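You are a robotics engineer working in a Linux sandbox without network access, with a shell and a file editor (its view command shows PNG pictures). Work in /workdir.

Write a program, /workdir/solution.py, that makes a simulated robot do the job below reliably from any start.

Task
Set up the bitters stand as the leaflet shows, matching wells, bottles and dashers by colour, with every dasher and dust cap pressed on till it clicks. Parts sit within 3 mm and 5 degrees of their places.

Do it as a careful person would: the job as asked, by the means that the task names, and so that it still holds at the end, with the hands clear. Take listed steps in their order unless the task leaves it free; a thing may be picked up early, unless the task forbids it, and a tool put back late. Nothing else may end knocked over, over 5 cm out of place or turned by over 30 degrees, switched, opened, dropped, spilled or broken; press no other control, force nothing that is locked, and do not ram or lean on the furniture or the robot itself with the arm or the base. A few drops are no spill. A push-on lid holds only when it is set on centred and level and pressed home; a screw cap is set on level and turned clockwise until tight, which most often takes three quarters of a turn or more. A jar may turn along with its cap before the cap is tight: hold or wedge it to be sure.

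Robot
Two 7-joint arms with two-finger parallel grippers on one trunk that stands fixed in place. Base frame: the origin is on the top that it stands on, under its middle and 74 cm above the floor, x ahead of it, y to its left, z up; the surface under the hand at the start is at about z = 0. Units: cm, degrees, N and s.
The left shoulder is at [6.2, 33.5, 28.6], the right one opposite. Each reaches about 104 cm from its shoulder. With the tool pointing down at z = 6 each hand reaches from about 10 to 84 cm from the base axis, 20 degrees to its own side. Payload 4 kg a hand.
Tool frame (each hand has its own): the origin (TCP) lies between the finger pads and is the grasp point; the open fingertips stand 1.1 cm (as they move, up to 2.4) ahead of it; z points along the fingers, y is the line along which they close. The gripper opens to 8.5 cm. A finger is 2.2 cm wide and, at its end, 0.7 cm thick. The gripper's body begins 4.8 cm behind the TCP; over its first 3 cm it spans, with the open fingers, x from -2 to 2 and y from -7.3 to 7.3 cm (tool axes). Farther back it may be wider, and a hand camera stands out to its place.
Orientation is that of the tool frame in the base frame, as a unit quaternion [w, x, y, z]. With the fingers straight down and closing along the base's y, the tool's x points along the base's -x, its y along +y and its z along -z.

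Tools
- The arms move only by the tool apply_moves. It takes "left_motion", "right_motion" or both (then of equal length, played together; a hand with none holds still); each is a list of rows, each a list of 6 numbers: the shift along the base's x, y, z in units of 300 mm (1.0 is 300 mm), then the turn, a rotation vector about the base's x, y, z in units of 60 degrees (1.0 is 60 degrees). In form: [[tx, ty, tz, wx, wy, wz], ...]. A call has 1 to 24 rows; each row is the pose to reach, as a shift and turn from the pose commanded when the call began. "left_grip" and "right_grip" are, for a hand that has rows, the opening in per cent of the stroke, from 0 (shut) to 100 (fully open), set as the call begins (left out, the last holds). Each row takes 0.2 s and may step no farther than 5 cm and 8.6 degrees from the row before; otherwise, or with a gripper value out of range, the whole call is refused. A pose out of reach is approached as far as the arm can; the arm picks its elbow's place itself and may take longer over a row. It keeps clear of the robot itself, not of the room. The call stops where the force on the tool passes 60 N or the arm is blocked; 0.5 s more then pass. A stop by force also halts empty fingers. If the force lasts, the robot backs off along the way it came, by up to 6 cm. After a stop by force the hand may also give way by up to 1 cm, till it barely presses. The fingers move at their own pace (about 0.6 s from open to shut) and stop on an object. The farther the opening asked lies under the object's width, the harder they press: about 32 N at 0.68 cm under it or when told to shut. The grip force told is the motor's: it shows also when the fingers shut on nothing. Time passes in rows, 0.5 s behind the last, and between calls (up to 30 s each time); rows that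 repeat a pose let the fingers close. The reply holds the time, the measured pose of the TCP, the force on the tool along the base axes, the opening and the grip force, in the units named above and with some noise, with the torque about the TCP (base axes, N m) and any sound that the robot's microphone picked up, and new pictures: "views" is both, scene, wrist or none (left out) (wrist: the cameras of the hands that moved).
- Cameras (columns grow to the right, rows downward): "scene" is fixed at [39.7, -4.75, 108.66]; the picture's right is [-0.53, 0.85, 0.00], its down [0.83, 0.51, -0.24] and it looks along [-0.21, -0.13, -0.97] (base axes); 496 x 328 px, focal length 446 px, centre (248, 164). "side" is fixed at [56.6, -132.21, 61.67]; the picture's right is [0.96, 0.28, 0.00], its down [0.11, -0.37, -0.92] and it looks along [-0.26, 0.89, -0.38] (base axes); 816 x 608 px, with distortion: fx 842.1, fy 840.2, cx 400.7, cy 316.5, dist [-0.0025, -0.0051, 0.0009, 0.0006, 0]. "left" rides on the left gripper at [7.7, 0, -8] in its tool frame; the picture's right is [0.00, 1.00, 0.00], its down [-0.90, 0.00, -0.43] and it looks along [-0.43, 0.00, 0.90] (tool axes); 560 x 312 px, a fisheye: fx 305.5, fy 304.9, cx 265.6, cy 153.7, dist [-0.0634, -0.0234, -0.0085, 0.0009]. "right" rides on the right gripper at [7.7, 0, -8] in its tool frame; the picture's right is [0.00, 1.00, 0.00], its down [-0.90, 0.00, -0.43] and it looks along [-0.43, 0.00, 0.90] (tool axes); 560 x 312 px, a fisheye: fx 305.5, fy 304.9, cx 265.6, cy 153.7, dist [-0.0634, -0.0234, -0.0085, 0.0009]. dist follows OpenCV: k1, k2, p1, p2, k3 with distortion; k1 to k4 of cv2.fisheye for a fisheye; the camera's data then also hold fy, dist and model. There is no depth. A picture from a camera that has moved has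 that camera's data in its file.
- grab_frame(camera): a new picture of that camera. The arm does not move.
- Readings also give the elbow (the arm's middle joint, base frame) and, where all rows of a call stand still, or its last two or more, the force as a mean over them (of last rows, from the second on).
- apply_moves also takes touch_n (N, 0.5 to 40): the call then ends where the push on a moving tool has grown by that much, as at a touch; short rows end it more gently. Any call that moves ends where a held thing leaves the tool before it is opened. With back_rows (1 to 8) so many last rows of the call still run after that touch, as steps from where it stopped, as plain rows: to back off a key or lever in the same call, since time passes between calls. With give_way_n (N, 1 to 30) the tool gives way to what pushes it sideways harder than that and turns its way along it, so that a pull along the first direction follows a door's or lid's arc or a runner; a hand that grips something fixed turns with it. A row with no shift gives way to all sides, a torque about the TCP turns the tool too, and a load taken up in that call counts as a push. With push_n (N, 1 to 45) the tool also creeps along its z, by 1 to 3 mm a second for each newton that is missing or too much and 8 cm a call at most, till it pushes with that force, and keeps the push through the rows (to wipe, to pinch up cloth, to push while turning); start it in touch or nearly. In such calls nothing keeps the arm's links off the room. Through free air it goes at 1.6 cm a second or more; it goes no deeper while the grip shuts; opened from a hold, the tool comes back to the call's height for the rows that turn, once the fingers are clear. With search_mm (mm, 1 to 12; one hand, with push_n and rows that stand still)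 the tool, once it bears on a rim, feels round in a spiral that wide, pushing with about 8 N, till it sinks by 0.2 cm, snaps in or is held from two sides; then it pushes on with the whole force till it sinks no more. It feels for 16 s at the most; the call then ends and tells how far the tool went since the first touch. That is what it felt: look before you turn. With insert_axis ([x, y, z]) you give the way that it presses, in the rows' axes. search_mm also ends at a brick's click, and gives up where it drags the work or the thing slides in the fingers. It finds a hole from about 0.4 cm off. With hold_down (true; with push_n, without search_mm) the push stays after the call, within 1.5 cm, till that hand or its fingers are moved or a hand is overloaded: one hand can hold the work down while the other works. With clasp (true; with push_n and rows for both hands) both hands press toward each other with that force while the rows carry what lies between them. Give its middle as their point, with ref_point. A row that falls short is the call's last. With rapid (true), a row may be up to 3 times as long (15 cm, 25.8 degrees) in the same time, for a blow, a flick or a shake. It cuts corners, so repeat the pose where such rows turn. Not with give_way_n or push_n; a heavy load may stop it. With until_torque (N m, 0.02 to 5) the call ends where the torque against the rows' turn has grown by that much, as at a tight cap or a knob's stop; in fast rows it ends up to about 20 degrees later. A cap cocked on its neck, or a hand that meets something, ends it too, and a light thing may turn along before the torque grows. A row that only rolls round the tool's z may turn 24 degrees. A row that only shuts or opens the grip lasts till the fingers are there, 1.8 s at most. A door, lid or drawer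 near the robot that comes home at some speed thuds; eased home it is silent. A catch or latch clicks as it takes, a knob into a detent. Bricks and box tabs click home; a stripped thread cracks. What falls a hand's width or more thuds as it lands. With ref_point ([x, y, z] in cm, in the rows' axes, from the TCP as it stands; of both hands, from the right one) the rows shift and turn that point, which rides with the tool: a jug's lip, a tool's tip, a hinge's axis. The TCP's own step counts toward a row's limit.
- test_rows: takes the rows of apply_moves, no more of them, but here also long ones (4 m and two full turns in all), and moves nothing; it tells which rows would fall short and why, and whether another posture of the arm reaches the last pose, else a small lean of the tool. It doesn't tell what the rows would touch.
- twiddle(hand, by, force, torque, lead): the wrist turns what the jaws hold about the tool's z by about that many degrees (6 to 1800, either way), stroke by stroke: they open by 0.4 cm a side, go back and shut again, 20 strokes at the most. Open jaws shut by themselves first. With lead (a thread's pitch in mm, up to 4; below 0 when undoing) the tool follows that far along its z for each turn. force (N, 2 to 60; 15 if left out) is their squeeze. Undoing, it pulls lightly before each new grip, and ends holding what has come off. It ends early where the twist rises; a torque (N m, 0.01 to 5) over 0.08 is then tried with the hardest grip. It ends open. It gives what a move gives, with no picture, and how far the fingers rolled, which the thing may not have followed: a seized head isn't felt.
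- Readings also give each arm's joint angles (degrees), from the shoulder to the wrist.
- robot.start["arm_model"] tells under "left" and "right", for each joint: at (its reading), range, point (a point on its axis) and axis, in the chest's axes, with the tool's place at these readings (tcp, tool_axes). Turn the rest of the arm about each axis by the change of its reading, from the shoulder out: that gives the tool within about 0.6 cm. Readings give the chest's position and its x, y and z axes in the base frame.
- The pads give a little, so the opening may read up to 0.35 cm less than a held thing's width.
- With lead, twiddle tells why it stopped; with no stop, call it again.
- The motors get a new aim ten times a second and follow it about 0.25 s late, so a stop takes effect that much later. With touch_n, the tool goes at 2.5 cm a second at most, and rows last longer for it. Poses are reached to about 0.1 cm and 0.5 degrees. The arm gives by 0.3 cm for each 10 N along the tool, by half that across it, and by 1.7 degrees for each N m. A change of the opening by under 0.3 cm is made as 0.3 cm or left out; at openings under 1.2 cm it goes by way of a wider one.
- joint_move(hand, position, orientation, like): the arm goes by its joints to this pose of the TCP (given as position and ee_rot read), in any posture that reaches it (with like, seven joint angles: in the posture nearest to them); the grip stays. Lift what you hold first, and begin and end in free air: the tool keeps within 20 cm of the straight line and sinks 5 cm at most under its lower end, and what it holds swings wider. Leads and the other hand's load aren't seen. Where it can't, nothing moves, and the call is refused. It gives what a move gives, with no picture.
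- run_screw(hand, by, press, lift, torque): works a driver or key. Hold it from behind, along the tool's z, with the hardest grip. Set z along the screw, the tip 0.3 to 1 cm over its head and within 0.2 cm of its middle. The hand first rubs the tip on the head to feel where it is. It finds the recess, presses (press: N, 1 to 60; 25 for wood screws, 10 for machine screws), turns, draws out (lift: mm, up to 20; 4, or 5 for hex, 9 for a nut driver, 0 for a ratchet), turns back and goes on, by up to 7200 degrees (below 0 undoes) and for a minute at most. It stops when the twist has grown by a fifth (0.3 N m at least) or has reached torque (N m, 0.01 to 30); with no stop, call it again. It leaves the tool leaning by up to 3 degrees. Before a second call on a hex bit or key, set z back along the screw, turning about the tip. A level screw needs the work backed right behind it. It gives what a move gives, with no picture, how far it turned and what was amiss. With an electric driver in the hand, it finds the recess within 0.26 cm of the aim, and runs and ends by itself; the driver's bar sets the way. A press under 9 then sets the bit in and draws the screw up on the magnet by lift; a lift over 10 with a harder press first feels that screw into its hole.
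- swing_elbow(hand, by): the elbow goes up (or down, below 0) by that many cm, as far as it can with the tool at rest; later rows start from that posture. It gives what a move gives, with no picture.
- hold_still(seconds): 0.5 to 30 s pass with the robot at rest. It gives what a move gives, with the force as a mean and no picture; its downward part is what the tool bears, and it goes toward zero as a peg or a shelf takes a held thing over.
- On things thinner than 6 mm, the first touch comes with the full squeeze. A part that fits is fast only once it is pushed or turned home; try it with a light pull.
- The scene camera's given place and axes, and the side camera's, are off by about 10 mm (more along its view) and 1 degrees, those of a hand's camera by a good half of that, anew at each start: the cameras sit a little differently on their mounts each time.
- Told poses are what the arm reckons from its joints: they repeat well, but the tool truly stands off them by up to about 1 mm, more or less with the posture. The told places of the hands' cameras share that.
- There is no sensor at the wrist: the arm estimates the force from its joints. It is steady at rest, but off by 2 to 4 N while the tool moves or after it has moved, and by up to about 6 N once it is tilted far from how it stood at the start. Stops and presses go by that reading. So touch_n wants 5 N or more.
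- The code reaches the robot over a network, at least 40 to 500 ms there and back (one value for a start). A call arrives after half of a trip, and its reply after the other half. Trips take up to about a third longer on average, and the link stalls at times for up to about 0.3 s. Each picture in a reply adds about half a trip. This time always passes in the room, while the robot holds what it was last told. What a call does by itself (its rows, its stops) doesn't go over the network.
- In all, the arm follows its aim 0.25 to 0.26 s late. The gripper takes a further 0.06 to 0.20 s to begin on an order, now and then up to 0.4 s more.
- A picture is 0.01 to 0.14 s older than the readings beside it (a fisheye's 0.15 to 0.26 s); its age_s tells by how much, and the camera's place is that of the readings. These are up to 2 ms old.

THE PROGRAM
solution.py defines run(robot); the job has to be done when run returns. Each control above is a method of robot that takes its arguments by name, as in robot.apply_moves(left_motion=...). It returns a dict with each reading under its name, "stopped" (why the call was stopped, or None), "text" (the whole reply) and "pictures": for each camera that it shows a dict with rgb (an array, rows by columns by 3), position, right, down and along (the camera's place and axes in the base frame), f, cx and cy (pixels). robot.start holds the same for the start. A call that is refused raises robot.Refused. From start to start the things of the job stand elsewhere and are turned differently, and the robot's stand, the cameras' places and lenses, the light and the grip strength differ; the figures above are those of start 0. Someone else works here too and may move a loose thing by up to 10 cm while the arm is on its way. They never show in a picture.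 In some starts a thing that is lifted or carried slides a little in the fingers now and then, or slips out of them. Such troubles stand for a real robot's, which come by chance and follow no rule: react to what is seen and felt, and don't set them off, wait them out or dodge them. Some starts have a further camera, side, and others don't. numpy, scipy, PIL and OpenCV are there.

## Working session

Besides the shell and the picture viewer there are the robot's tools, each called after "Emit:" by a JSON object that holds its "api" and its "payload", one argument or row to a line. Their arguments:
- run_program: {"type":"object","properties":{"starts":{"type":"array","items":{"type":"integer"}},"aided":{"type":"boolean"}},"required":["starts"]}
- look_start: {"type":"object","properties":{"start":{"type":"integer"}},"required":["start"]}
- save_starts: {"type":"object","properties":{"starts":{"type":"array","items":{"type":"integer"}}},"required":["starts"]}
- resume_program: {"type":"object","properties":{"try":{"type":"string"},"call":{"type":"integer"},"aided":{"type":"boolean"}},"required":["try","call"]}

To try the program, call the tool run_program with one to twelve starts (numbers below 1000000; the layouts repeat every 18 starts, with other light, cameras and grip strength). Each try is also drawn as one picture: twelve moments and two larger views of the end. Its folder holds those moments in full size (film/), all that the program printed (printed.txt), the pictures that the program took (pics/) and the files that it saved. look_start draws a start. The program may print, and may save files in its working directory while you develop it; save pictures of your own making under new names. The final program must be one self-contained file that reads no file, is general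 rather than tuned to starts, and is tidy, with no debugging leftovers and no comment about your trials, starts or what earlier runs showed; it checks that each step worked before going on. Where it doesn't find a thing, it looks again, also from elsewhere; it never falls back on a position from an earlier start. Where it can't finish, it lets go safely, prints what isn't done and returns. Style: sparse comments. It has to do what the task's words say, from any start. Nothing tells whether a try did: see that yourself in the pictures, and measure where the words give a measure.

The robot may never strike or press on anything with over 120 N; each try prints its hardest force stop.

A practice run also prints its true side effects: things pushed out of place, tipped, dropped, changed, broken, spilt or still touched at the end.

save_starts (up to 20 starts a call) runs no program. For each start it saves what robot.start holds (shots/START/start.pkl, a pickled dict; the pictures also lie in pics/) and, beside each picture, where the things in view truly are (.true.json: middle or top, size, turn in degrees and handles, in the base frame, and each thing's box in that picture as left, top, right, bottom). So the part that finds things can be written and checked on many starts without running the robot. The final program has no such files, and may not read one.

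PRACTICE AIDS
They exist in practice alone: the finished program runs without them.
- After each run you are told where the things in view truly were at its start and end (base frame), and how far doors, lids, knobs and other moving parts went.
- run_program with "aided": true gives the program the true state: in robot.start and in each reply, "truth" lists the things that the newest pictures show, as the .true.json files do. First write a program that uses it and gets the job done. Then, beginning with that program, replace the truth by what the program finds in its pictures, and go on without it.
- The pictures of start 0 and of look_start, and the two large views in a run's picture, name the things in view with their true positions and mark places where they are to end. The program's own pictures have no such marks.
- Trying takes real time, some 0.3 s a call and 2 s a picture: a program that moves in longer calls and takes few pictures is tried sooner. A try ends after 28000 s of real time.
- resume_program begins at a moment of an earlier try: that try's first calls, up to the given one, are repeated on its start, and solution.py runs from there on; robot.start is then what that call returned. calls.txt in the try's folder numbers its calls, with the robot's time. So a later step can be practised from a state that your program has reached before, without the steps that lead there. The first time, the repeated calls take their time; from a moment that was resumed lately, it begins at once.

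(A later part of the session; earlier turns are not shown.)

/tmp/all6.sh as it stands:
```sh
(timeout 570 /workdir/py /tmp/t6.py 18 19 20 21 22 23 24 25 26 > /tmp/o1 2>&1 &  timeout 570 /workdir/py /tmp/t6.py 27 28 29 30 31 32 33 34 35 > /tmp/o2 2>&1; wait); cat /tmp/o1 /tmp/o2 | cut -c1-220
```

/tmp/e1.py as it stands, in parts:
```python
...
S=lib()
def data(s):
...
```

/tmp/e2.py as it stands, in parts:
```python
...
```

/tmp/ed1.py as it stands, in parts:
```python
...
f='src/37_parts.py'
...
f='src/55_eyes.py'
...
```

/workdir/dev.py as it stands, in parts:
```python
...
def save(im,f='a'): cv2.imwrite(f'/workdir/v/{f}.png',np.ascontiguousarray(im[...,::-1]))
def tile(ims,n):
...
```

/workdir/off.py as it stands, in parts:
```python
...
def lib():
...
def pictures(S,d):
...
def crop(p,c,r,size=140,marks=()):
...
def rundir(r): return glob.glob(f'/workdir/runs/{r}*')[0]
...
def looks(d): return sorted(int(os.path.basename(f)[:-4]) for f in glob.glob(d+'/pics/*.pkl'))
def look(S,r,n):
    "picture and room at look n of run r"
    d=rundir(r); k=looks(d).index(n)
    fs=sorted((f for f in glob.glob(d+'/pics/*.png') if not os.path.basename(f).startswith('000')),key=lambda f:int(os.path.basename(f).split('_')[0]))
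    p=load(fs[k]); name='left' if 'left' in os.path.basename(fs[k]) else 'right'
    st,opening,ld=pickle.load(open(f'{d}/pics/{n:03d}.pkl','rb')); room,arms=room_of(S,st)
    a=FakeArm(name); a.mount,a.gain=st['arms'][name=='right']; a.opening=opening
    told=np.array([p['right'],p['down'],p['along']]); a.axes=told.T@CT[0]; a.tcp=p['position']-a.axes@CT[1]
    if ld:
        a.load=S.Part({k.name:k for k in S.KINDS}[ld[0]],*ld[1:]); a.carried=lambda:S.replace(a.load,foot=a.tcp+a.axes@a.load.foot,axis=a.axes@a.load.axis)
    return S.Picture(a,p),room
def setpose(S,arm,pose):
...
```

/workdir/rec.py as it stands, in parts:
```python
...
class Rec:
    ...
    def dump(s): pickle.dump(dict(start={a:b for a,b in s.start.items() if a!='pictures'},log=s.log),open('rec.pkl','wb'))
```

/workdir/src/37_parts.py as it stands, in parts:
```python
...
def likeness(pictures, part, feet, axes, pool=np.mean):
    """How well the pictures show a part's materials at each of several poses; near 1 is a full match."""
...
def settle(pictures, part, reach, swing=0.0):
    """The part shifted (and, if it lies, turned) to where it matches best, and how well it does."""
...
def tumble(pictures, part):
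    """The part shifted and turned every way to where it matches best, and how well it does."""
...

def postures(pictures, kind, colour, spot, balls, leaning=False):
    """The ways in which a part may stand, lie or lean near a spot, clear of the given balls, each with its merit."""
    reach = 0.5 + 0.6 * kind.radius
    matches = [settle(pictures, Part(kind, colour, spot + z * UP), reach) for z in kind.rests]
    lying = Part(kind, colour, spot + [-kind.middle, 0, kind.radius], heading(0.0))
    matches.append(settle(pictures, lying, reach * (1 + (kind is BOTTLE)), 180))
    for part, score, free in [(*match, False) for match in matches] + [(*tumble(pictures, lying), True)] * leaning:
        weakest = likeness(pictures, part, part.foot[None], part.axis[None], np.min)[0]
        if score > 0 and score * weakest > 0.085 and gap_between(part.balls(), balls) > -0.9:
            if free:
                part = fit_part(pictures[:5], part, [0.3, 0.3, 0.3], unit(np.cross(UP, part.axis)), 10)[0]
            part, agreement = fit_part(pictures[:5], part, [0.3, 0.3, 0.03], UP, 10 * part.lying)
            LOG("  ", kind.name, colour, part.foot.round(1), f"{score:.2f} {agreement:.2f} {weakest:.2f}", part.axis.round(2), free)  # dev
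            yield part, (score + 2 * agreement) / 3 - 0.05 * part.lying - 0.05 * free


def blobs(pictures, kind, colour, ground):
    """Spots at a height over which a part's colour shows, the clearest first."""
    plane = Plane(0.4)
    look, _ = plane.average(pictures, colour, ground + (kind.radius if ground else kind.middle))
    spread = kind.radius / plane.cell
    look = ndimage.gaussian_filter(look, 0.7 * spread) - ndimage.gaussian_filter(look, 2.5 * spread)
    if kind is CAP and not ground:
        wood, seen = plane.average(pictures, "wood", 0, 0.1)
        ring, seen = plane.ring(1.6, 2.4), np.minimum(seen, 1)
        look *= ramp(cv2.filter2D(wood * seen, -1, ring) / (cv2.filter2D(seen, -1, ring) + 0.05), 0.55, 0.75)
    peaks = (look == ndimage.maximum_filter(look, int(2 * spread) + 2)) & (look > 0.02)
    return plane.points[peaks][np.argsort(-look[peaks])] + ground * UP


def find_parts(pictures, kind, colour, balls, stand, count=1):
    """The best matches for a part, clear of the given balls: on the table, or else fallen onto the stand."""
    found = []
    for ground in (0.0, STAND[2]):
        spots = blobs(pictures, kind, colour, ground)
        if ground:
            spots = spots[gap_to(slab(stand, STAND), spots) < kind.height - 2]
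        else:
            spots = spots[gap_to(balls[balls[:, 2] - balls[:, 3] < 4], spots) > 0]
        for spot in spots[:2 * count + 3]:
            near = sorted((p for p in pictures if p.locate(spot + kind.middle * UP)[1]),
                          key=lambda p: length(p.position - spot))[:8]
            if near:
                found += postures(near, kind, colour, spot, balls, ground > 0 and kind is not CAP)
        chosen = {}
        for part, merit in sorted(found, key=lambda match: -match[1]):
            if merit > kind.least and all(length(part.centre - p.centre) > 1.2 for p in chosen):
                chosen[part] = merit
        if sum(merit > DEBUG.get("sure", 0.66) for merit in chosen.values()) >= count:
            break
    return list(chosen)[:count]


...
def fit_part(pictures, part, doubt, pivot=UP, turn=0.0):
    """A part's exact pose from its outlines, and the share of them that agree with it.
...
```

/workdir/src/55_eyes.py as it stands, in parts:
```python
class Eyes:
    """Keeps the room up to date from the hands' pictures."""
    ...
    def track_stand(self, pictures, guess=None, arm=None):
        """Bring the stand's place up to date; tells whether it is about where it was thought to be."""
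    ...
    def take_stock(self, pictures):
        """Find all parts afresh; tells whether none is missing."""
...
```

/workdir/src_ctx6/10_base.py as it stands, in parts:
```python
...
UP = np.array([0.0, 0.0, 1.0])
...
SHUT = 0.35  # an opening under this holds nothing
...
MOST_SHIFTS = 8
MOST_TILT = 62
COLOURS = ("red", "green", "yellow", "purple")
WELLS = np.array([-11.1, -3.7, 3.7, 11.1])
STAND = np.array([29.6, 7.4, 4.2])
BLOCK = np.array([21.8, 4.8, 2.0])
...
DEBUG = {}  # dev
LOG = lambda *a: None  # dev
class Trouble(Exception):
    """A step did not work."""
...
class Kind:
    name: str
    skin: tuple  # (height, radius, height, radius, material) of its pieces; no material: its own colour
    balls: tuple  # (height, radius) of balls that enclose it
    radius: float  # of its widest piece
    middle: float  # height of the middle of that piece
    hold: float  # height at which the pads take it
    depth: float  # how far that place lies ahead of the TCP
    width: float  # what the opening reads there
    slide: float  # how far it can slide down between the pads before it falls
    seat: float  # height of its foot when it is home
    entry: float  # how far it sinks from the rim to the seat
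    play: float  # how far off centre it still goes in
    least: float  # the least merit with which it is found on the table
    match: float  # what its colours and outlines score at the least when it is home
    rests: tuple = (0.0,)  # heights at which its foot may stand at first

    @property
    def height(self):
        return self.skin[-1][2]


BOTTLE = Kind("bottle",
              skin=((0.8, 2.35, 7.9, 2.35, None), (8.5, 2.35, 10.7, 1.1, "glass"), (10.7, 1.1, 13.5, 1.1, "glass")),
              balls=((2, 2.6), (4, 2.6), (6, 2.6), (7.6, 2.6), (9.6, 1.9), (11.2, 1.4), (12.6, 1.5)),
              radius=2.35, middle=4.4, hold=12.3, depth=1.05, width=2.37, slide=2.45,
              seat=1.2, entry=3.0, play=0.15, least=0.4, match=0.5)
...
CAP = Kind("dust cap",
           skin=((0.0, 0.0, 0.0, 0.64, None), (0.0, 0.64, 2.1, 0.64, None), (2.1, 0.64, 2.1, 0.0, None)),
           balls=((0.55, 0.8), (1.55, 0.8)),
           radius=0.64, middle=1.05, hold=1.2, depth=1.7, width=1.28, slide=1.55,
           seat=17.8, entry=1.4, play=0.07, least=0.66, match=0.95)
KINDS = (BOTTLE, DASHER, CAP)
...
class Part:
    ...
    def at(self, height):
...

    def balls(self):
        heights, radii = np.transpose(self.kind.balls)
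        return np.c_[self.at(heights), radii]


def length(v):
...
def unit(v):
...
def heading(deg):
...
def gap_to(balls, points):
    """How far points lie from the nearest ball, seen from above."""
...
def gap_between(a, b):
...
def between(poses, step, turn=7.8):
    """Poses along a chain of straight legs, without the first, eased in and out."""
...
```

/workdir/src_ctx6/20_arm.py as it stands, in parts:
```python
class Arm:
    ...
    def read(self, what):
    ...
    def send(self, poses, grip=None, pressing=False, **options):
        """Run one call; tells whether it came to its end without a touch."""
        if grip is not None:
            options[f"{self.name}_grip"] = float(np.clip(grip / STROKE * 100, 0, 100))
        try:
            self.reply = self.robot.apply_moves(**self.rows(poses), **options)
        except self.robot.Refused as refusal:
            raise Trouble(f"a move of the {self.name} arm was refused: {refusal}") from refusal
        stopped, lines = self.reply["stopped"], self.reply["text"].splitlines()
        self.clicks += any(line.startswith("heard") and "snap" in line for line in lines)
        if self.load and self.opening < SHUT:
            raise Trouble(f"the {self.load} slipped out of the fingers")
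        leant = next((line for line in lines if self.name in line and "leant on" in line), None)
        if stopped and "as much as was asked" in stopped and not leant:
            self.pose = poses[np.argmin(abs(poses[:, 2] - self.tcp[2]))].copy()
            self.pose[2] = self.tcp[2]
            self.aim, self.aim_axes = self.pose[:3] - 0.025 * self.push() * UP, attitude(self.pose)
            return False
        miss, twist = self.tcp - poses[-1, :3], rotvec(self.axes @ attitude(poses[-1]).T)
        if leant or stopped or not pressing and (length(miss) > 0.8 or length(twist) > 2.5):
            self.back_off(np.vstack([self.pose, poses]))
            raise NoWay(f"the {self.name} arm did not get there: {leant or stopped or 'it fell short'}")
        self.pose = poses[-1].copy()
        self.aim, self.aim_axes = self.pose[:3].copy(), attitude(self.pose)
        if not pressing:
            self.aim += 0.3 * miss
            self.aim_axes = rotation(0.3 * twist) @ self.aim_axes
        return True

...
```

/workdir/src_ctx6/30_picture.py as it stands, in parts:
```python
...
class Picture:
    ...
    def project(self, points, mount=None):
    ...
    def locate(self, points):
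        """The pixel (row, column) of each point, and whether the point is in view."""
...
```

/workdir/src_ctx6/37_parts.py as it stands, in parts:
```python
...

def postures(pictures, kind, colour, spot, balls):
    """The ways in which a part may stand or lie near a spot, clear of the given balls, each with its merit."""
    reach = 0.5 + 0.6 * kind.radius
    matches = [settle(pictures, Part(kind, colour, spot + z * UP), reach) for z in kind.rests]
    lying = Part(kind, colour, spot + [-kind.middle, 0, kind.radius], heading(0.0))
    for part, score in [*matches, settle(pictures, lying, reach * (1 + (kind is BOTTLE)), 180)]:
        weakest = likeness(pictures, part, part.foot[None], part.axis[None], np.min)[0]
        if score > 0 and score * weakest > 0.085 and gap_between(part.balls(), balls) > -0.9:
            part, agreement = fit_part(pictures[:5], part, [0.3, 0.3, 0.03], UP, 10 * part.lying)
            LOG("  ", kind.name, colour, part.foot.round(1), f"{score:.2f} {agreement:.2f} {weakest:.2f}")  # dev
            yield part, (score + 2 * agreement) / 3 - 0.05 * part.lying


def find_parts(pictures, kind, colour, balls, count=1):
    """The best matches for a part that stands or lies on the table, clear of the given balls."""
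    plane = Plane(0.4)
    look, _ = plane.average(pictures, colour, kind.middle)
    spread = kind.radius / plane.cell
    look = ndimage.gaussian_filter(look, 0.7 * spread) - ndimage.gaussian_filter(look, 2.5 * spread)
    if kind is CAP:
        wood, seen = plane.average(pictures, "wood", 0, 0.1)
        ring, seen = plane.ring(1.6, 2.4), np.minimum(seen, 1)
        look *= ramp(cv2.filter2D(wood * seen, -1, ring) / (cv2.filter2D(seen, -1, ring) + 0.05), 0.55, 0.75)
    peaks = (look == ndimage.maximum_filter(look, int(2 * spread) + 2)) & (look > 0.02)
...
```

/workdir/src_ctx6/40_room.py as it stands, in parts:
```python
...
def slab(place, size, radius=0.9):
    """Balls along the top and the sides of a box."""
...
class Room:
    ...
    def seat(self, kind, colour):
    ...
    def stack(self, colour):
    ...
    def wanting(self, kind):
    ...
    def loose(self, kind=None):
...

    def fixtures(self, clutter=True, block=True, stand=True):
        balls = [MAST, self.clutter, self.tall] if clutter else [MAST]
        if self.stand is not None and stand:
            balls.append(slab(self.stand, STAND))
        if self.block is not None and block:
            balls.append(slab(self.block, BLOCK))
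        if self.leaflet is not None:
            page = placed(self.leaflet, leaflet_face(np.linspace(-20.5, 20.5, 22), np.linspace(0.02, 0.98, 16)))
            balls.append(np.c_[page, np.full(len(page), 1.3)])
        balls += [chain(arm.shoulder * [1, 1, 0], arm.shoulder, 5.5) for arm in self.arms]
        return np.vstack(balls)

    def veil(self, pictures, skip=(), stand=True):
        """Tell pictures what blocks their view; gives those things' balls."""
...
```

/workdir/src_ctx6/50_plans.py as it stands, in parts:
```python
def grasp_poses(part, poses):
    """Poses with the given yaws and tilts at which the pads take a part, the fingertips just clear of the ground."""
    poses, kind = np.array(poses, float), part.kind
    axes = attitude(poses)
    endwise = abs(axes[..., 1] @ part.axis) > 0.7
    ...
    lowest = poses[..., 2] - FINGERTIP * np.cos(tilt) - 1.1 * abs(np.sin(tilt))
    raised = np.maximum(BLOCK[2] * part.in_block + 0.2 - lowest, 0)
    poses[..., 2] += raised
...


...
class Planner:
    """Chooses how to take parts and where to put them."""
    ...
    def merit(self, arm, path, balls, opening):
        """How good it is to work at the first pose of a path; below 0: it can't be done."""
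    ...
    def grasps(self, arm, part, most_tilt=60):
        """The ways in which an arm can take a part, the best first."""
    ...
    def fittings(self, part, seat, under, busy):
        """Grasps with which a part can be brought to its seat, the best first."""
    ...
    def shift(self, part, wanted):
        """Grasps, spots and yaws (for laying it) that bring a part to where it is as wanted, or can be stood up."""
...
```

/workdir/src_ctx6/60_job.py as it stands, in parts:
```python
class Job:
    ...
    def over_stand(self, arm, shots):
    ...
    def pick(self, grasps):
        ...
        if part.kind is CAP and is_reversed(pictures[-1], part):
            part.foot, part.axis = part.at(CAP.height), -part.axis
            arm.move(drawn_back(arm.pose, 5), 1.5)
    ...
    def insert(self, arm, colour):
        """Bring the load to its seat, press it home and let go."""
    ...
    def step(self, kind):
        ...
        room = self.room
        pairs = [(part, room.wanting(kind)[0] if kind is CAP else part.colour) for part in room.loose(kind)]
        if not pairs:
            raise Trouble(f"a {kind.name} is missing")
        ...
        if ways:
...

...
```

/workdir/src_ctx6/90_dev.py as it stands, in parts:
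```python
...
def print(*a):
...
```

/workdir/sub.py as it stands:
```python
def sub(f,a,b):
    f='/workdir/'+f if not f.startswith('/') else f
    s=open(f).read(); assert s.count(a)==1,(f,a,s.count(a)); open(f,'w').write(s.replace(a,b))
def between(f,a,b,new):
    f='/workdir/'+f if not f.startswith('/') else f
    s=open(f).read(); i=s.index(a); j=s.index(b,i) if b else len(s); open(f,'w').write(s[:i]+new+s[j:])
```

```bash
cd /workdir && cat > /tmp/ed.py <<'E'
from sub import *
sub('off.py',"if not os.path.basename(f).startswith('000'))","if not os.path.basename(f).startswith('000') and f.endswith(('left.png','right.png')))")
sub('src/37_parts.py','''    for part, score, free in [(*match, False) for match in matches] + [(*tumble(pictures, lying), True)] * leaning:
''','''    if leaning:
        matches.append(tumble(pictures, lying))
    for part, score in matches:
        free = 0 < abs(part.axis[2]) < 1
''')
E
./py /tmp/ed.py
(./py /tmp/e2.py 55 56 57 59 > /tmp/o1 2>&1 & ./py /tmp/e2.py 62 66 67 68 > /tmp/o2 2>&1; wait); cat /tmp/o1 /tmp/o2 | sed 's/np.float64//g; s/array//g' | cut -c1-200
```

```text
55 stand True [ 36.28   3.6  272.22] [ 36.3   3.6 -88. ] [] 0
  red true [23.2, 11.9, 2.4] 90 found [(([-0.3, -0. , -0.1]), 90)] 6s
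        0.8/0.4 0.68F/0.1 0.41/4.4 0.28/4.4
  green true [35.2, 10.2, 11.0] 0 found [(([ 0., -0., -0.]), 0)] 6s
        0.76/0.1 0.72F/0.1
  yellow true [48.6, 0.2, 2.4] 90 found [(([ 0. , -0.2, -0.1]), 92)] 4s
        0.71F/0.2 0.61/4.4 0.3/4.4
  purple true [26.5, -21.2, 2.3] 90 found [(([ 0.1, -0.1,  0.1]), 91)] 5s
        0.72F/0.2 0.65/4.6 0.25/5.0
56 stand True [39.9  -2.14 89.64] [39.9 -2.1 90. ] [('purple bottle', ((0.08), (0.24)))] 0
  red true [28.7, -25.1, 2.4] 90 found [(([ 0.1, -0.2, -0. ]), 90)] 4s
        0.72/0.2 0.68F/0.2 0.29/4.6
  green true [40.5, -1.0, 11.0] 0 found [(([-0.,  0., -0.]), 0)] 5s
        0.7/0.1 0.68F/0.1
  yellow true [14.8, 20.4, 6.8] 0 found [(([-0.1, -0. , -0. ]), 0)] 4s
        0.71/0.1 0.28/5.4
  purple true [44.6, 9.8, 6.9] 79 found [] 3s
        
57 stand True [ 31.97  -3.14 272.49] [ 32.   -3.2 -88. ] [] 0
  red true [40.6, 7.3, 4.0] 117 found [(([ 0.1,  0.1, -0.3]), 119)] 3s
        0.71F/0.3 0.29/4.2 0.21F/32.0
  green true [30.4, 3.7, 11.0] 0 found [(([-0.1,  0. , -0.1]), 0)] 3s
        0.69/0.1 0.67F/0.1
  yellow true [31.8, -2.9, 11.0] 0 found [(([-0.1,  0. , -0.1]), 0)] 3s
        0.67/0.1 0.63F/0.1
  purple true [32.7, -11.1, 11.0] 0 found [(([-0.1, -0. , -0.1]), 0)] 4s
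        0.69/0.1
59 stand True [ 39.36   5.23 272.05] [ 39.4   5.3 -88. ] [] 0
  red true [46.8, 17.7, 2.4] 90 found [(([-0. , -0.2, -0. ]), 90)] 3s
        0.77/0.3 0.71F/0.3 0.26/6.9
  green true [41.6, 1.8, 6.5] 91 found [(([-0.1, -0.3,  0. ]), 90)] 6s
        0.67/0.3 0.61F/0.4
  yellow true [36.5, 4.4, 11.0] 0 found [(([-0. , -0.1,  0. ]), 0)] 5s
        0.67/0.1 0.64F/0.2 0.26/6.2
  purple true [33.2, -9.7, 2.4] 90 found [(([-0.1, -0.4, -0. ]), 90)] 6s
        0.77/0.5 0.73F/0.5 0.46F/4.4 0.31/4.3
62 stand True [ 36.36  -9.38 257.7 ] [  36.4   -9.4 -102. ] [('yellow bottle', ((0.09), (0.29)))] 0
  red true [37.3, 3.6, 11.0] 0 found [(([-0. ,  0.1, -0.1]), 0)] 3s
        0.64/0.1 0.6F/0.1 0.27F/35.2
  green true [36.2, -1.8, 11.0] 0 found [(([-0. ,  0.1, -0.1]), 0)] 3s
        0.69/0.1 0.64F/0.1
  yellow true [35.9, -10.7, 11.0] 0 found [(([-0. , -0. , -0.1]), 0)] 3s
        0.69/0.1 0.66F/0.1
  purple true [33.9, -15.5, 11.0] 0 found [(([-0. , -0. , -0.1]), 0)] 3s
        0.58/0.1
66 stand True [ 36.12 -15.51 276.14] [ 36.  -15.6 -84. ] [('green bottle', ((0.03), (0.23)))] 0
  red true [41.6, -4.9, 5.2] 117 found [] 3s
        0.38/1.9
  green true [36.9, -17.5, 6.5] 90 found [(([ 0.1, -0.3,  0. ]), 90)] 4s
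        0.65/0.3
  yellow true [25.3, -24.9, 2.8] 86 found [(([ 0.1, -0. , -0.4]), 90)] 5s
        0.73/0.4 0.68F/0.3 0.37/4.0 0.35/8.3 0.3/4.1
  purple true [24.3, -32.6, 2.8] 85 found [(([-0.2, -0.1,  0.1]), 85)] 5s
        0.82F/0.2 0.61/0.4 0.26/4.1
67 stand True [ 41.02   3.7  267.7 ] [ 41.    3.8 -92. ] [('green bottle', ((0.02), (0.25)))] 0
  red true [38.3, 16.6, 11.0] 0 found [(([ 0.1, -0.1, -0.1]), 0)] 3s
        0.73/0.2 0.69F/0.2
  green true [40.7, 1.9, 6.5] 90 found [(([-0. , -0.4,  0. ]), 90)] 4s
        0.63/0.4
  yellow true [29.2, 5.6, 2.4] 90 found [(([-0.1, -0.1, -0. ]), 90)] 5s
        0.74/0.1 0.7F/0.2 0.29/4.4
  purple true [44.6, -21.5, 2.4] 90 found [(([-0.1, -0.4,  0. ]), 90)] 5s
        0.71F/0.4 0.27/4.5
68 stand True [32.   11.81 89.13] [32.  11.8 89. ] [] 0
  red true [38.3, 1.8, 2.3] 90 found [] 2s
        0.37/4.3
  green true [29.4, 3.4, 6.5] 89 found [(([-0.2, -0.2,  0. ]), 90)] 3s
        0.78/0.3
  yellow true [31.7, 20.1, 11.0] 0 found [(([ 0. , -0.1, -0. ]), 0)] 2s
        0.76/0.1
  purple true [12.8, 23.0, 6.8] 0 found [(([-0.1, -0. , -0.1]), 0)] 4s
        0.8/0.1 0.3/4.8
```

```bash
cd /workdir && cat > /tmp/e3.py <<'E'
import sys; sys.path.insert(0,'/tmp')
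from e1 import *
ims=[]
for s,c in ((56,'purple'),(66,'red'),(68,'red')):
    P,room,T=data(s); room.parts=[]; room.block=None; e=S.Eyes(None,room); e.track_stand(P); balls=room.veil(P)
    t=[t for t in T if t['name']==c+' bitters bottle'][0]; C=np.array(t['centre'])
    print(s,t)
    for g in (0,4.2): print(g,S.blobs(P,S.BOTTLE,c,g)[:5].round(1).tolist())
    spot=min(S.blobs(P,S.BOTTLE,c,4.2)[:5],key=lambda p:S.length((p-C)[:2]))
    near=sorted((p for p in P if p.locate(spot+4.4*S.UP)[1]),key=lambda p:S.length(p.position-spot))[:8]
    part,sc=S.tumble(near,S.Part(S.BOTTLE,c,spot+[-4.4,0,2.35],S.heading(0.0)))
    print(part.at(6.75)-C,part.axis,sc,S.likeness(near,part,part.foot[None],part.axis[None],np.min),S.gap_between(part.balls(),balls))
    for p in near[:6]: ims.append(crop(p,C,11,190,[(p.project(part.at(np.arange(0,13.6,1.5))),(0,255,255))]))
save(tile(ims,6))
E
./py /tmp/e3.py
```

```text
56 {'name': 'purple bitters bottle', 'centre': [44.6, 9.8, 6.9], 'size': [4.7, 4.7, 13.5], 'yaw': 70.0, 'tilt': 79, 'foot_top_z': [2.8, 11.1]}
0 [[41.2, 9.6, 0.0], [18.0, -12.4, 0.0], [50.8, -10.0, 0.0]]
4.2 [[42.4, 9.6, 4.2], [51.2, -10.8, 4.2], [19.6, -11.2, 4.2], [53.2, -24.0, 4.2]]
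[-0.04  0.09  0.11] [0.97 0.19 0.12] 0.8601835352555174 [0.79] -2.0377324777563652
66 {'name': 'red bitters bottle', 'centre': [41.6, -4.9, 5.2], 'size': [4.7, 4.7, 13.5], 'yaw': -104.0, 'tilt': 117, 'foot_top_z': [-0.2, 10.6]}
0 [[40.8, -4.4, 0.0], [27.2, -36.4, 0.0], [24.0, -66.0, 0.0], [-6.0, 58.4, 0.0], [-6.8, 51.6, 0.0]]
4.2 [[40.4, -4.4, 4.2], [-10.0, 29.6, 4.2], [28.0, -34.8, 4.2], [-10.0, 20.0, 4.2], [25.2, -64.8, 4.2]]
[ 0.38  0.14 -0.57] [ 0.85 -0.26 -0.46] 0.9418466324148197 [0.84] -1.5112631068168445
68 {'name': 'red bitters bottle', 'centre': [38.3, 1.8, 2.3], 'size': [4.7, 4.7, 13.5], 'yaw': -178.0, 'tilt': 90, 'foot_top_z': [-0.6, 5.2]}
0 [[38.0, 3.6, 0.0], [16.4, -14.8, 0.0], [19.6, -43.2, 0.0], [-10.0, 53.2, 0.0], [-7.6, 63.2, 0.0]]
4.2 [[38.0, 4.0, 4.2], [18.0, -11.6, 4.2], [18.0, -16.8, 4.2], [21.6, -43.2, 4.2], [-6.8, 52.8, 4.2]]
[-0.08  0.07  0.04] [ 0.05 -0.99 -0.16] 0.9620067545884416 [0.9] -0.9015073526757875
```

View /workdir/v/a.png

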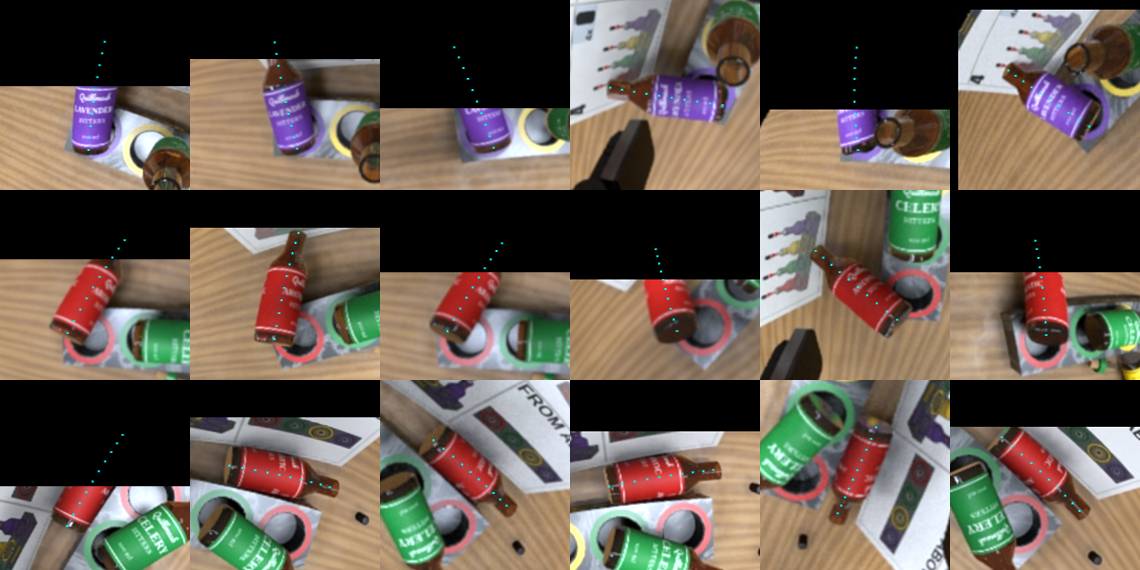

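```bash
cd /workdir && cat > /tmp/ed.py <<'E'
from sub import *
f='src/37_parts.py'
sub(f,'''    matches.append(settle(pictures, lying, reach * (1 + (kind is BOTTLE)), 180))
    if leaning:
''','''    matches.append(settle(pictures, lying, reach * (1 + (kind is BOTTLE)), 180))
    if kind is BOTTLE:
        matches.append(settle(pictures, matches[-1][0].reversed(kind.middle), reach, 16))
    if leaning:
''')
sub(f,'''balls) > -0.9:''','''balls) > -0.9 - 0.65 * kind.radius * free:''')
sub(f,'''        if ground:
            spots = spots[gap_to(slab(stand, STAND), spots) < kind.height - 2]
        else:
            spots = spots[gap_to(balls[balls[:, 2] - balls[:, 3] < 4], spots) > 0]
''','''        if not ground:
            spots = spots[gap_to(balls[balls[:, 2] - balls[:, 3] < 4], spots) > 0]
        elif kind is not BOTTLE:
            spots = spots[gap_to(slab(stand, STAND), spots) < kind.radius]
''')
f='src/10_base.py'
sub(f,'''    def balls(self):
''','''    def reversed(self, height):
        """The part turned end for end about the point at a height."""
        return replace(self, foot=self.at(2 * height), axis=-self.axis)

    def balls(self):
''')
sub(f,'''    @property
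    def lying(self):''','''    @property
    def ground(self):
        """The height of what it rests on."""
        return BLOCK[2] if self.in_block else STAND[2] * (self.balls()[:, 2].min() > STAND[2])

    @property
    def lying(self):''')
sub('src/50_plans.py','BLOCK[2] * part.in_block + 0.2','part.ground + 0.2')
E
./py /tmp/ed.py
cat > /tmp/e4.py <<'E'
import sys; sys.path.insert(0,'/tmp')
from e1 import *
M=[]; S.LOG=lambda *a: M.append(a)
for s in map(int,sys.argv[1:]):
    P,room,T=data(s); e=S.Eyes(None,room); M.clear(); t0=time.time()
    ok=e.take_stock(P); print(s,ok,len(room.parts),'%.0fs'%(time.time()-t0),flush=True)
    for t in T:
        if 'bottle' in t['name'] or 'dasher' in t['name'] or 'cap' in t['name']:
            F=[p for p in room.parts if p.kind.name in t['name'] and (p.colour in t['name'] or p.kind is S.CAP)]
            d=min([S.length(p.at(p.kind.height/2)-t['centre']) for p in F],default=99)
            if d>0.6: print('   off',t['name'],t['centre'],t['tilt'],round(d,1))
    pickle.dump([(p.kind.name,p.colour,p.foot,p.axis,None) for p in room.parts],open(f'/tmp/parts{s}.pkl','wb'))
    for a in room.arms: setpose(S,a,room.berths[a])
    pl=S.Planner(room)
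    for p in room.loose(S.BOTTLE):
        t0=time.time()
        fit=lambda q: pl.fittings(q,room.seat(S.BOTTLE,p.colour),[],None)
        G=[g for a in room.arms for g in pl.grasps(a,p)]
        F=fit(p); w=None if F else next(pl.shift(p,fit),None)
        print('  ',p,p.foot.round(1),p.axis.round(2),'grasps',len(G),round(max([g.merit for g in G],default=0),1),'fit' if F else 'NONE' if w is None else ('stand' if w[2] is None else 'lay'),'%.0fs'%(time.time()-t0),flush=True)
E
(./py /tmp/e4.py 55 56 57 59 > /tmp/o1 2>&1 & ./py /tmp/e4.py 62 66 67 68 > /tmp/o2 2>&1; wait); cat /tmp/o1 /tmp/o2 | sed 's/np.float64//g; s/array//g' | cut -c1-200
```

```text
55 True 12 25s
   off yellow dasher [8.1, -20.8, 3.0] 0 37.0
   red bottle [29.6 11.9  2.3] [-1.  0.  0.] grasps 17 7.0 stand 1s
   green bottle [35.2 10.2  4.2] [0. 0. 1.] grasps 266 7.1 fit 2s
   yellow bottle [47.8  6.7  2.4] [ 0.12 -0.99  0.  ] grasps 0 0 NONE 0s
   purple bottle [ 22.7 -15.7   2.4] [ 0.57 -0.82  0.  ] grasps 8 7.0 stand 1s
56 False 11 26s
   off dust cap [30.1, -31.1, 0.6] 88 12.7
   red bottle [ 26.7 -18.9   2.4] [ 0.31 -0.95  0.  ] grasps 6 6.8 stand 1s
   green bottle [40.5 -1.   4.2] [0. 0. 1.] grasps 297 7.1 fit 3s
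   yellow bottle [14.7 20.4  0. ] [0. 0. 1.] grasps 119 7.1 NONE 42s
   purple bottle [38.4  8.7  5.7] [0.96 0.18 0.2 ] grasps 0 0 NONE 0s
57 True 12 29s
   red bottle [35.   6.1  7. ] [ 0.85  0.18 -0.49] grasps 2 6.2 lay 6s
   green bottle [30.3  3.7  4.2] [0. 0. 1.] grasps 308 7.1 fit 2s
   yellow bottle [31.7 -2.9  4.2] [0. 0. 1.] grasps 351 7.1 fit 2s
   purple bottle [ 32.6 -11.1   4.2] [0. 0. 1.] grasps 281 7.1 fit 2s
59 True 12 23s
   off dust cap [33.9, -16.6, 0.6] 88 5.5
   red bottle [46.2 24.2  2.4] [ 0.09 -1.    0.  ] grasps 0 0 NONE 0s
   green bottle [42.9  8.1  6.5] [-0.21 -0.98  0.  ] grasps 32 6.7 stand 1s
   yellow bottle [36.5  4.3  4.3] [0. 0. 1.] grasps 300 7.1 fit 2s
   purple bottle [33.6 -3.4  2.4] [-0.07 -1.    0.  ] grasps 0 0 NONE 0s
62 True 12 35s
   red bottle [37.3  3.7  4.2] [0. 0. 1.] grasps 399 7.1 fit 3s
   green bottle [36.2 -1.7  4.2] [0. 0. 1.] grasps 421 7.1 fit 3s
   yellow bottle [ 35.9 -10.7   4.2] [0. 0. 1.] grasps 372 7.1 fit 3s
   purple bottle [ 33.9 -15.5   4.2] [0. 0. 1.] grasps 360 7.1 fit 3s
66 False 10 33s
   off dust cap [32.9, -41.8, 1.1] 0 6.3
   off green dasher [30.3, -16.3, 1.4] 90 99
   off yellow dasher [33.2, -40.0, 1.4] 90 20.4
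   red bottle [36.2 -3.1  8.1] [ 0.85 -0.25 -0.47] grasps 0 0 NONE 0s
   green bottle [ 36.2 -11.1   6.5] [ 0.12 -0.99  0.  ] grasps 28 6.5 stand 1s
   yellow bottle [ 31.5 -22.1   2.4] [-0.91 -0.41  0.  ] grasps 0 0 NONE 0s
   purple bottle [ 30.6 -30.9   2.3] [-0.96 -0.26  0.09] grasps 0 0 NONE 0s
67 True 12 24s
   off dust cap [42.4, -25.5, 0.6] 88 0.6
   red bottle [38.4 16.5  4.2] [0. 0. 1.] grasps 254 7.1 fit 2s
   green bottle [42.2  8.1  6.5] [-0.23 -0.97  0.  ] grasps 32 6.7 stand 1s
   yellow bottle [35.9  5.2  2.4] [-1.    0.05  0.  ] grasps 24 7.0 stand 1s
   purple bottle [ 48.8 -16.7   2.4] [-0.64 -0.77  0.  ] grasps 17 5.8 lay 0s
68 True 12 24s
   red bottle [37.9  8.3  2.7] [ 0.05 -1.   -0.08] grasps 0 0 NONE 0s
   green bottle [32.   9.3  6.5] [-0.42 -0.91  0.  ] grasps 19 6.6 stand 1s
   yellow bottle [31.7 20.   4.2] [0. 0. 1.] grasps 185 7.1 fit 1s
   purple bottle [12.7 23.  -0. ] [0. 0. 1.] grasps 59 6.3 NONE 26s
```

```bash
cd /workdir && cat > /tmp/e5.py <<'E'
import sys; sys.path.insert(0,'/tmp')
from e1 import *
M=[]; S.LOG=lambda *a: M.append(a)
for s in map(int,sys.argv[1:]):
    P,room,T=data(s); e=S.Eyes(None,room); M.clear(); t0=time.time()
    ok=e.take_stock(P); print(s,ok,len(room.parts),'%.0fs'%(time.time()-t0),flush=True)
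    for a in M:
        if a[0]=='  ' and a[1]!='bottle':
            sc,ag,w=map(float,a[4].split()); m=(sc+2*ag)/3-.05*(abs(a[5][2])<.9)-.05*a[6]
            d=min([S.length(a[3]+a[5]*{'dasher':2.95,'dust cap':1.05}[a[1]]-t['centre']) for t in T if a[1] in t['name'] and (a[2] in t['name'] or a[2]=='black')],default=99)
            if m>.5 and d>1.5: print('   ',a[1:],round(m,2),round(d,1))
E
(./py /tmp/e5.py 55 56 57 59 > /tmp/o1 2>&1 & ./py /tmp/e5.py 62 66 67 68 > /tmp/o2 2>&1; wait); cat /tmp/o1 /tmp/o2 | sed 's/np.float64//g; s/array//g' | cut -c1-200
```

```text
55 True 12 21s
    ('dasher', 'yellow', ([40.1,  3. ,  2.6]), '0.94 0.72 0.94', ([-0.76, -0.65,  0.08]), np.True_) 0.69 36.9
    ('dust cap', 'black', ([ 21.8, -44. ,   0. ]), '0.30 0.73 0.30', ([0., 0., 1.]), np.False_) 0.59 10.3
    ('dust cap', 'black', ([ 50.2, -54.1,   0.6]), '0.56 0.58 0.56', ([ 0.99, -0.14,  0.  ]), np.False_) 0.52 29.5
    ('dust cap', 'black', ([52.9, 34.3,  0.6]), '0.78 0.56 0.78', ([-0.99, -0.13,  0.  ]), np.False_) 0.58 52.1
56 False 11 23s
57 True 12 27s
    ('dasher', 'yellow', ([33.2, -0.3,  8.3]), '0.61 0.61 0.32', ([ 0.17, -0.8 , -0.58]), np.True_) 0.51 32.8
    ('dust cap', 'black', ([ 36.2, -15.5,   0. ]), '0.58 0.53 0.58', ([0., 0., 1.]), np.False_) 0.55 6.5
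59 True 12 22s
    ('dust cap', 'black', ([35.8, -9.1,  0. ]), '0.84 0.61 0.84', ([0., 0., 1.]), np.False_) 0.69 7.8
    ('dust cap', 'black', ([43.6, -7.1,  0. ]), '0.66 0.58 0.67', ([0., 0., 1.]), np.False_) 0.61 13.6
62 True 12 28s
    ('dust cap', 'black', ([ 36. , -57.3,  -0. ]), '0.56 0.52 0.56', ([0., 0., 1.]), np.False_) 0.53 19.1
    ('dust cap', 'black', ([ 35.9, -56.8,   0.6]), '0.63 0.57 0.63', ([ 0.03, -1.  ,  0.  ]), np.False_) 0.54 19.6
    ('dust cap', 'black', ([ 57.2, -28.2,   0.6]), '0.72 0.47 0.72', ([-1.  ,  0.03,  0.  ]), np.False_) 0.5 11.8
    ('dust cap', 'black', ([ 51.2, -63.8,   0. ]), '0.47 0.56 0.47', ([0., 0., 1.]), np.False_) 0.53 28.8
    ('dust cap', 'black', ([ 50.6, -63.9,   0.6]), '0.80 0.55 0.80', ([ 0.97, -0.26,  0.  ]), np.False_) 0.58 29.3
66 False 10 28s
    ('dasher', 'yellow', ([ 32.2, -20.9,   2.9]), '0.94 0.81 0.88', ([0.92, 0.39, 0.1 ]), np.True_) 0.75 20.4
    ('dasher', 'yellow', ([ 37.4, -18.9,   5.3]), '0.82 0.67 0.64', ([ 0.51, -0.63, -0.58]), np.True_) 0.62 20.2
    ('dust cap', 'black', ([ 41. , -25.1,  -0. ]), '0.72 0.51 0.72', ([0., 0., 1.]), np.False_) 0.58 14.9
    ('dust cap', 'black', ([ 36.2, -67.4,  -0. ]), '0.55 0.69 0.56', ([0., 0., 1.]), np.False_) 0.64 20.3
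    ('dust cap', 'black', ([ 36. , -67.8,   0.6]), '0.69 0.60 0.69', ([ 0.16, -0.99,  0.  ]), np.False_) 0.58 21.6
    ('dust cap', 'black', ([37.7, -0.8,  4.2]), '0.44 0.54 0.44', ([0., 0., 1.]), np.False_) 0.51 39.2
    ('dust cap', 'black', ([38.5, -6.8,  4.2]), '0.55 0.55 0.56', ([0., 0., 1.]), np.False_) 0.55 33.3
    ('dust cap', 'black', ([38.2, -4.2,  4.8]), '0.91 0.44 0.91', ([-0.81, -0.59,  0.  ]), np.False_) 0.55 35.2
    ('dust cap', 'black', ([ 34.8, -20.2,   4.2]), '0.71 0.57 0.72', ([0., 0., 1.]), np.False_) 0.62 20.4
67 True 12 22s
    ('dasher', 'yellow', ([10.1,  0.7,  0.6]), '0.33 0.77 0.29', ([0., 0., 1.]), np.False_) 0.62 37.7
    ('dust cap', 'black', ([45.4, 15. , -0. ]), '0.73 0.48 0.73', ([0., 0., 1.]), np.False_) 0.56 25.0
    ('dust cap', 'black', ([44.5, -4. , -0. ]), '0.72 0.51 0.72', ([0., 0., 1.]), np.False_) 0.58 6.5
    ('dust cap', 'black', ([44.7,  2.3, -0. ]), '0.63 0.56 0.63', ([0., 0., 1.]), np.False_) 0.58 12.5
68 True 12 23s
    ('dust cap', 'black', ([35.7,  9.1,  0. ]), '0.66 0.46 0.66', ([0., 0., 1.]), np.False_) 0.53 16.9
    ('dust cap', 'black', ([ 45.5, -49.2,   0.6]), '0.57 0.59 0.57', ([ 0.97, -0.24,  0.  ]), np.False_) 0.53 31.0
```

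```bash
cd /workdir && cat > /tmp/ed.py <<'E'
from sub import *
f='src/37_parts.py'
between(f,'def postures(pictures','def blobs(','''def postures(pictures, kind, colour, spot, balls):
    """The ways in which a part may stand, lie or lean near a spot, clear of the given balls, each with its merit."""
    reach = 0.5 + 0.6 * kind.radius
    matches = [settle(pictures, Part(kind, colour, spot + z * UP), reach) for z in kind.rests]
    lying = Part(kind, colour, spot + [-kind.middle, 0, kind.radius], heading(0.0))
    matches.append(settle(pictures, lying, reach * (1 + (kind is BOTTLE)), 180))
    if kind is BOTTLE:
        matches.append(settle(pictures, matches[-1][0].reversed(kind.middle), reach, 16))
        matches += [tumble(pictures, lying)] if spot[2] else []
    for part, score in matches:
        leans = 0 < abs(part.axis[2]) < 1
        weakest = likeness(pictures, part, part.foot[None], part.axis[None], np.min)[0]
        clear = gap_between(part.balls(), balls) > (-2.4 if leans else -0.9)
        if score <= 0 or score * weakest < 0.085 or not clear or leans and not part.lying:
            continue
        if leans:
            part = fit_part(pictures[:5], part, [0.3, 0.3, 0.3], unit(np.cross(UP, part.axis)), 10)[0]
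        part, agreement = fit_part(pictures[:5], part, [0.3, 0.3, 0.03], UP, 10 * part.lying)
        LOG("  ", kind.name, colour, part.foot.round(1), f"{score:.2f} {agreement:.2f} {weakest:.2f}", part.axis.round(2), leans)  # dev
        yield part, (score + 2 * agreement) / 3 - 0.05 * part.lying - 0.05 * leans


''')
sub(f,', ground > 0 and kind is not CAP)',')')
sub(f,'merit > DEBUG.get("sure", 0.66)','merit > SURE')
sub('src/10_base.py','MOST_TILT = 62\n','MOST_TILT = 62\nSURE = 0.66  # the merit of a match that leaves no doubt\n')
sub('src/10_base.py','least=0.66,','least=SURE,')
sub('src/20_arm.py','''        if self.load and self.opening < SHUT:
            raise Trouble(f"the {self.load} slipped out of the fingers")
''','''        if self.load and self.opening < SHUT or "left the tool" in str(stopped):
            raise Trouble(f"the {self.load or 'load'} slipped out of the fingers")
''')
sub('src/40_room.py','''    def fixtures(self, clutter''','''    def over_stand(self, part):
        return gap_to(slab(self.stand, STAND), part.balls()).min() < 1

    def fixtures(self, clutter''')
sub('src/60_job.py','''        pairs = [(part, room.wanting(kind)[0] if kind is CAP else part.colour) for part in room.loose(kind)]
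''','''        parts = list(filter(room.over_stand, room.loose(kind))) or room.loose(kind)
        pairs = [(part, room.wanting(kind)[0] if kind is CAP else part.colour) for part in parts]
''')
sub('src/60_job.py','part.foot, part.axis = part.at(CAP.height), -part.axis','part.foot, part.axis = part.at(CAP.height), -part.axis')
s=open('/tmp/t6.py').read().replace("c,balls,4 if","c,balls,room.stand,4 if"); open('/tmp/t6.py','w').write(s)
E
./py /tmp/ed.py; cat > /tmp/e6.py <<'E'
from off import *
S=lib(); M=[]; S.LOG=lambda *a: M.append(a)
for r,n0,n1 in (('031_start59',0,0),('031_start66',0,0),('031_start68',0,0)):
    d=rundir(r); L=open(d+'/log.txt').read().splitlines()
    st=[int(l.split()[0][1:]) for l in L if '] stock' in l]; inj=[l for l in L if 'INJECT' in l][-1]; n0=int(inj.split()[0][1:]); n1=[n for n in st if n>n0][0]
    LL=[look(S,r,n) for n in looks(d) if n0<n<=n1]; P=[l[0] for l in LL]; room=LL[-1][1]; M.clear()
    ok=S.Eyes(None,room).take_stock(P); print(r,inj,len(P),ok,[(str(p),p.foot.round(1),p.axis.round(1),p.ground) for p in room.loose() if room.over_stand(p)])
    for a in M:
        if a[0]=='  ' and a[3][2]>3: print('    ',a[1:])
    for a in room.arms: setpose(S,a,room.berths[a])
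    pl=S.Planner(room)
    for p in filter(room.over_stand,room.loose()):
        c=room.wanting(p.kind)[0] if p.kind is S.CAP else p.colour
        F=pl.fittings(p,room.seat(p.kind,c),room.stack(c),None); print('  fit',len(F),F and (F[0].pose,F[0].merit,F[0].opening),[len(pl.grasps(a,p)) for a in room.arms])
E
./py /tmp/e6.py 2>&1 | sed 's/np.float64//g; s/array//g' | cut -c1-200
```

```text
031_start59 [178 286s] PRINT INJECT yellow bottle [38.3  4.4 21.3] 10 True [('yellow bottle', ([38.3,  4.4,  4.2]), ([0., 0., 1.]), (4.2))]
     ('bottle', 'yellow', ([38.3,  4.4,  4.2]), '0.78 0.61 0.53', ([0., 0., 1.]), np.False_)
  fit 239 (([ 38.34,   4.37,  17.56, 270.  ,   0.  ]), (10.1), 4.57) [167, 160]
031_start66 [578 974s] PRINT INJECT black dust cap [ 34.2 -16.9  24.7] 6 True [('black dust cap', ([ 34.2, -16.8,   4.2]), ([0., 0., 1.]), (4.2))]
     ('dust cap', 'black', ([ 39.2, -16.1,   4.2]), '0.67 0.36 0.67', ([0., 0., 1.]), np.False_)
     ('dust cap', 'black', ([ 39.2, -15.2,   4.8]), '0.77 0.26 0.78', ([ 0.13, -0.99,  0.  ]), np.False_)
     ('dust cap', 'black', ([31.3, -1.6,  4.2]), '0.69 0.38 0.70', ([0., 0., 1.]), np.False_)
     ('dust cap', 'black', ([31.3, -2.7,  4.8]), '0.71 0.33 0.71', ([0.52, 0.86, 0.  ]), np.False_)
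     ('dust cap', 'black', ([ 40. , -23.4,   4.2]), '0.78 0.38 0.78', ([0., 0., 1.]), np.False_)
     ('dust cap', 'black', ([ 39.5, -22.6,   4.8]), '0.78 0.21 0.78', ([ 0.68, -0.74,  0.  ]), np.False_)
     ('dust cap', 'black', ([ 34.2, -16.8,   4.2]), '0.86 0.87 0.86', ([0., 0., 1.]), np.False_)
     ('dust cap', 'black', ([ 40.7, -27.9,   4.2]), '0.71 0.33 0.71', ([0., 0., 1.]), np.False_)
     ('dust cap', 'black', ([ 41.1, -28.5,   4.8]), '0.78 0.46 0.78', ([-0.93, -0.36,  0.  ]), np.False_)
     ('dust cap', 'black', ([37. , -1. ,  4.2]), '0.75 0.36 0.75', ([0., 0., 1.]), np.False_)
     ('dust cap', 'black', ([36.7, -0.7,  4.8]), '0.69 0.33 0.70', ([ 0.72, -0.69,  0.  ]), np.False_)
     ('dust cap', 'black', ([ 39.3, -10.6,   4.2]), '0.40 0.28 0.40', ([0., 0., 1.]), np.False_)
     ('dust cap', 'black', ([ 38.8, -11.1,   4.8]), '0.60 0.37 0.60', ([-0.33,  0.94,  0.  ]), np.False_)
     ('dust cap', 'black', ([ 34.3, -29.2,   4.2]), '0.44 0.46 0.44', ([0., 0., 1.]), np.False_)
     ('dust cap', 'black', ([ 36. , -29.3,   4.8]), '0.52 0.58 0.53', ([-1.  ,  0.02,  0.  ]), np.False_)
     ('dust cap', 'black', ([33.1, -8.1,  4.2]), '0.42 0.31 0.42', ([0., 0., 1.]), np.False_)
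     ('dust cap', 'black', ([32.6, -8.8,  4.8]), '0.44 0.40 0.44', ([-0.43,  0.9 ,  0.  ]), np.False_)
     ('dust cap', 'black', ([ 33.7, -22.1,   4.2]), '0.51 0.39 0.51', ([0., 0., 1.]), np.False_)
     ('dust cap', 'black', ([ 33.5, -20.9,   4.8]), '0.44 0.44 0.44', ([ 0.15, -0.99,  0.  ]), np.False_)
     ('dust cap', 'black', ([ 32.8, -14.6,   4.2]), '0.75 0.47 0.75', ([0., 0., 1.]), np.False_)
     ('dust cap', 'black', ([ 32.1, -13.2,   4.8]), '0.68 0.27 0.68', ([ 0.39, -0.92,  0.  ]), np.False_)
  fit 0 [] [0, 0]
031_start68 [309 521s] PRINT INJECT green dasher [ 9.6  5.5 19.2] 8 False []
```

```bash
cd /workdir && bash /tmp/all6.sh
```

```text
18 t 16 12 12 block [ 0.1 -0.  -1. ]; yellow dasher z 0.59 for 0.0; yellow dasher [ 40.1 -47.6   0. ] err 0.60 0; bot-0.41 bot+0.71 das-0.27 das+0.78 dus-0.54 dus+0.78; empty -0.01
19 t 22 12 12 block [0.2 0.2 0. ]; bot-0.33 bot+0.57 das-0.26 das+0.76 dus-0.44 dus+0.80; empty -0.01
20 t 16 12 12 block [0.1 0.2 0. ]; bot-0.28 bot+0.71 das+0.72 dus-0.60 dus+0.87; empty 0.01
21 t 21 12 12 block [0.1 0.2 0. ]; bot-0.48 bot+0.61 das-0.26 das+0.71 dus-0.56 dus+0.85; empty -0.03
22 t 17 12 12 block [0.1 0.1 0. ]; bot-0.34 bot+0.69 das-0.30 das+0.65 dus-0.47 dus+0.79; empty -0.04
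23 t 16 12 12 block [0.1 0.1 0. ]; bot-0.39 bot+0.77 das+0.78 dus-0.66 dus+0.89; empty -0.04
24 t 21 12 12 block [0.1 0.2 0. ]; bot-0.46 bot+0.56 das+0.69 dus-0.50 dus+0.73; empty -0.02
25 t 16 12 12 block [0.1 0.1 0. ]; bot-0.35 bot+0.71 das-0.29 das+0.69 dus-0.58 dus+0.82; empty -0.02
26 t 17 12 12 block [ 0.1 -0.   1. ]; bot-0.33 bot+0.69 das-0.33 das+0.66 dus-0.52 dus+0.85; empty -0.01
27 t 22 12 12 block [0.1 0.2 0. ]; bot-0.39 bot+0.62 das+0.72 dus-0.49 dus+0.79; empty -0.06
28 t 27 12 12 block [0.  0.1 0. ]; red dasher z 0.04 for 0.6; red dasher [50.2 -5.4  0.6] err 0.68 0; bot-0.38 bot+0.65 das-0.34 das+0.61 dus-0.56 dus+0.67; empty -0.01
29 t 16 12 12 block [-0.1  0.1 -1. ]; black dust cap [ 42.3 -42.6   0. ] err 0.40 0; bot-0.31 bot+0.71 das-0.30 das+0.64 dus-0.51 dus+0.80; empty -0.01
30 t 25 12 12 block [0.2 0.1 0. ]; bot-0.32 bot+0.63 das-0.41 das+0.70 dus-0.46 dus+0.74; empty -0.02
31 t 16 12 12 block [0.2 0.1 0. ]; bot-0.37 bot+0.72 das-0.55 das+0.77 dus-0.66 dus+0.88; empty -0.03
32 t 16 12 12 block [0.4 0.3 0. ]; bot-0.43 bot+0.73 das-0.25 das+0.69 dus-0.57 dus+0.82; empty -0.04
33 t 21 12 12 block [0.2 0.1 0. ]; bot-0.36 bot+0.65 das+0.73 dus-0.42 dus+0.81; empty 0.01
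34 t 17 12 12 block [0.1 0.1 0. ]; bot-0.35 bot+0.68 das+0.69 dus-0.54 dus+0.70; empty -0.01
35 t 15 12 12 block [ 0.3  0.3 -1. ]; bot-0.34 bot+0.67 das-0.34 das+0.67 dus-0.54 dus+0.69; empty -0.07
```

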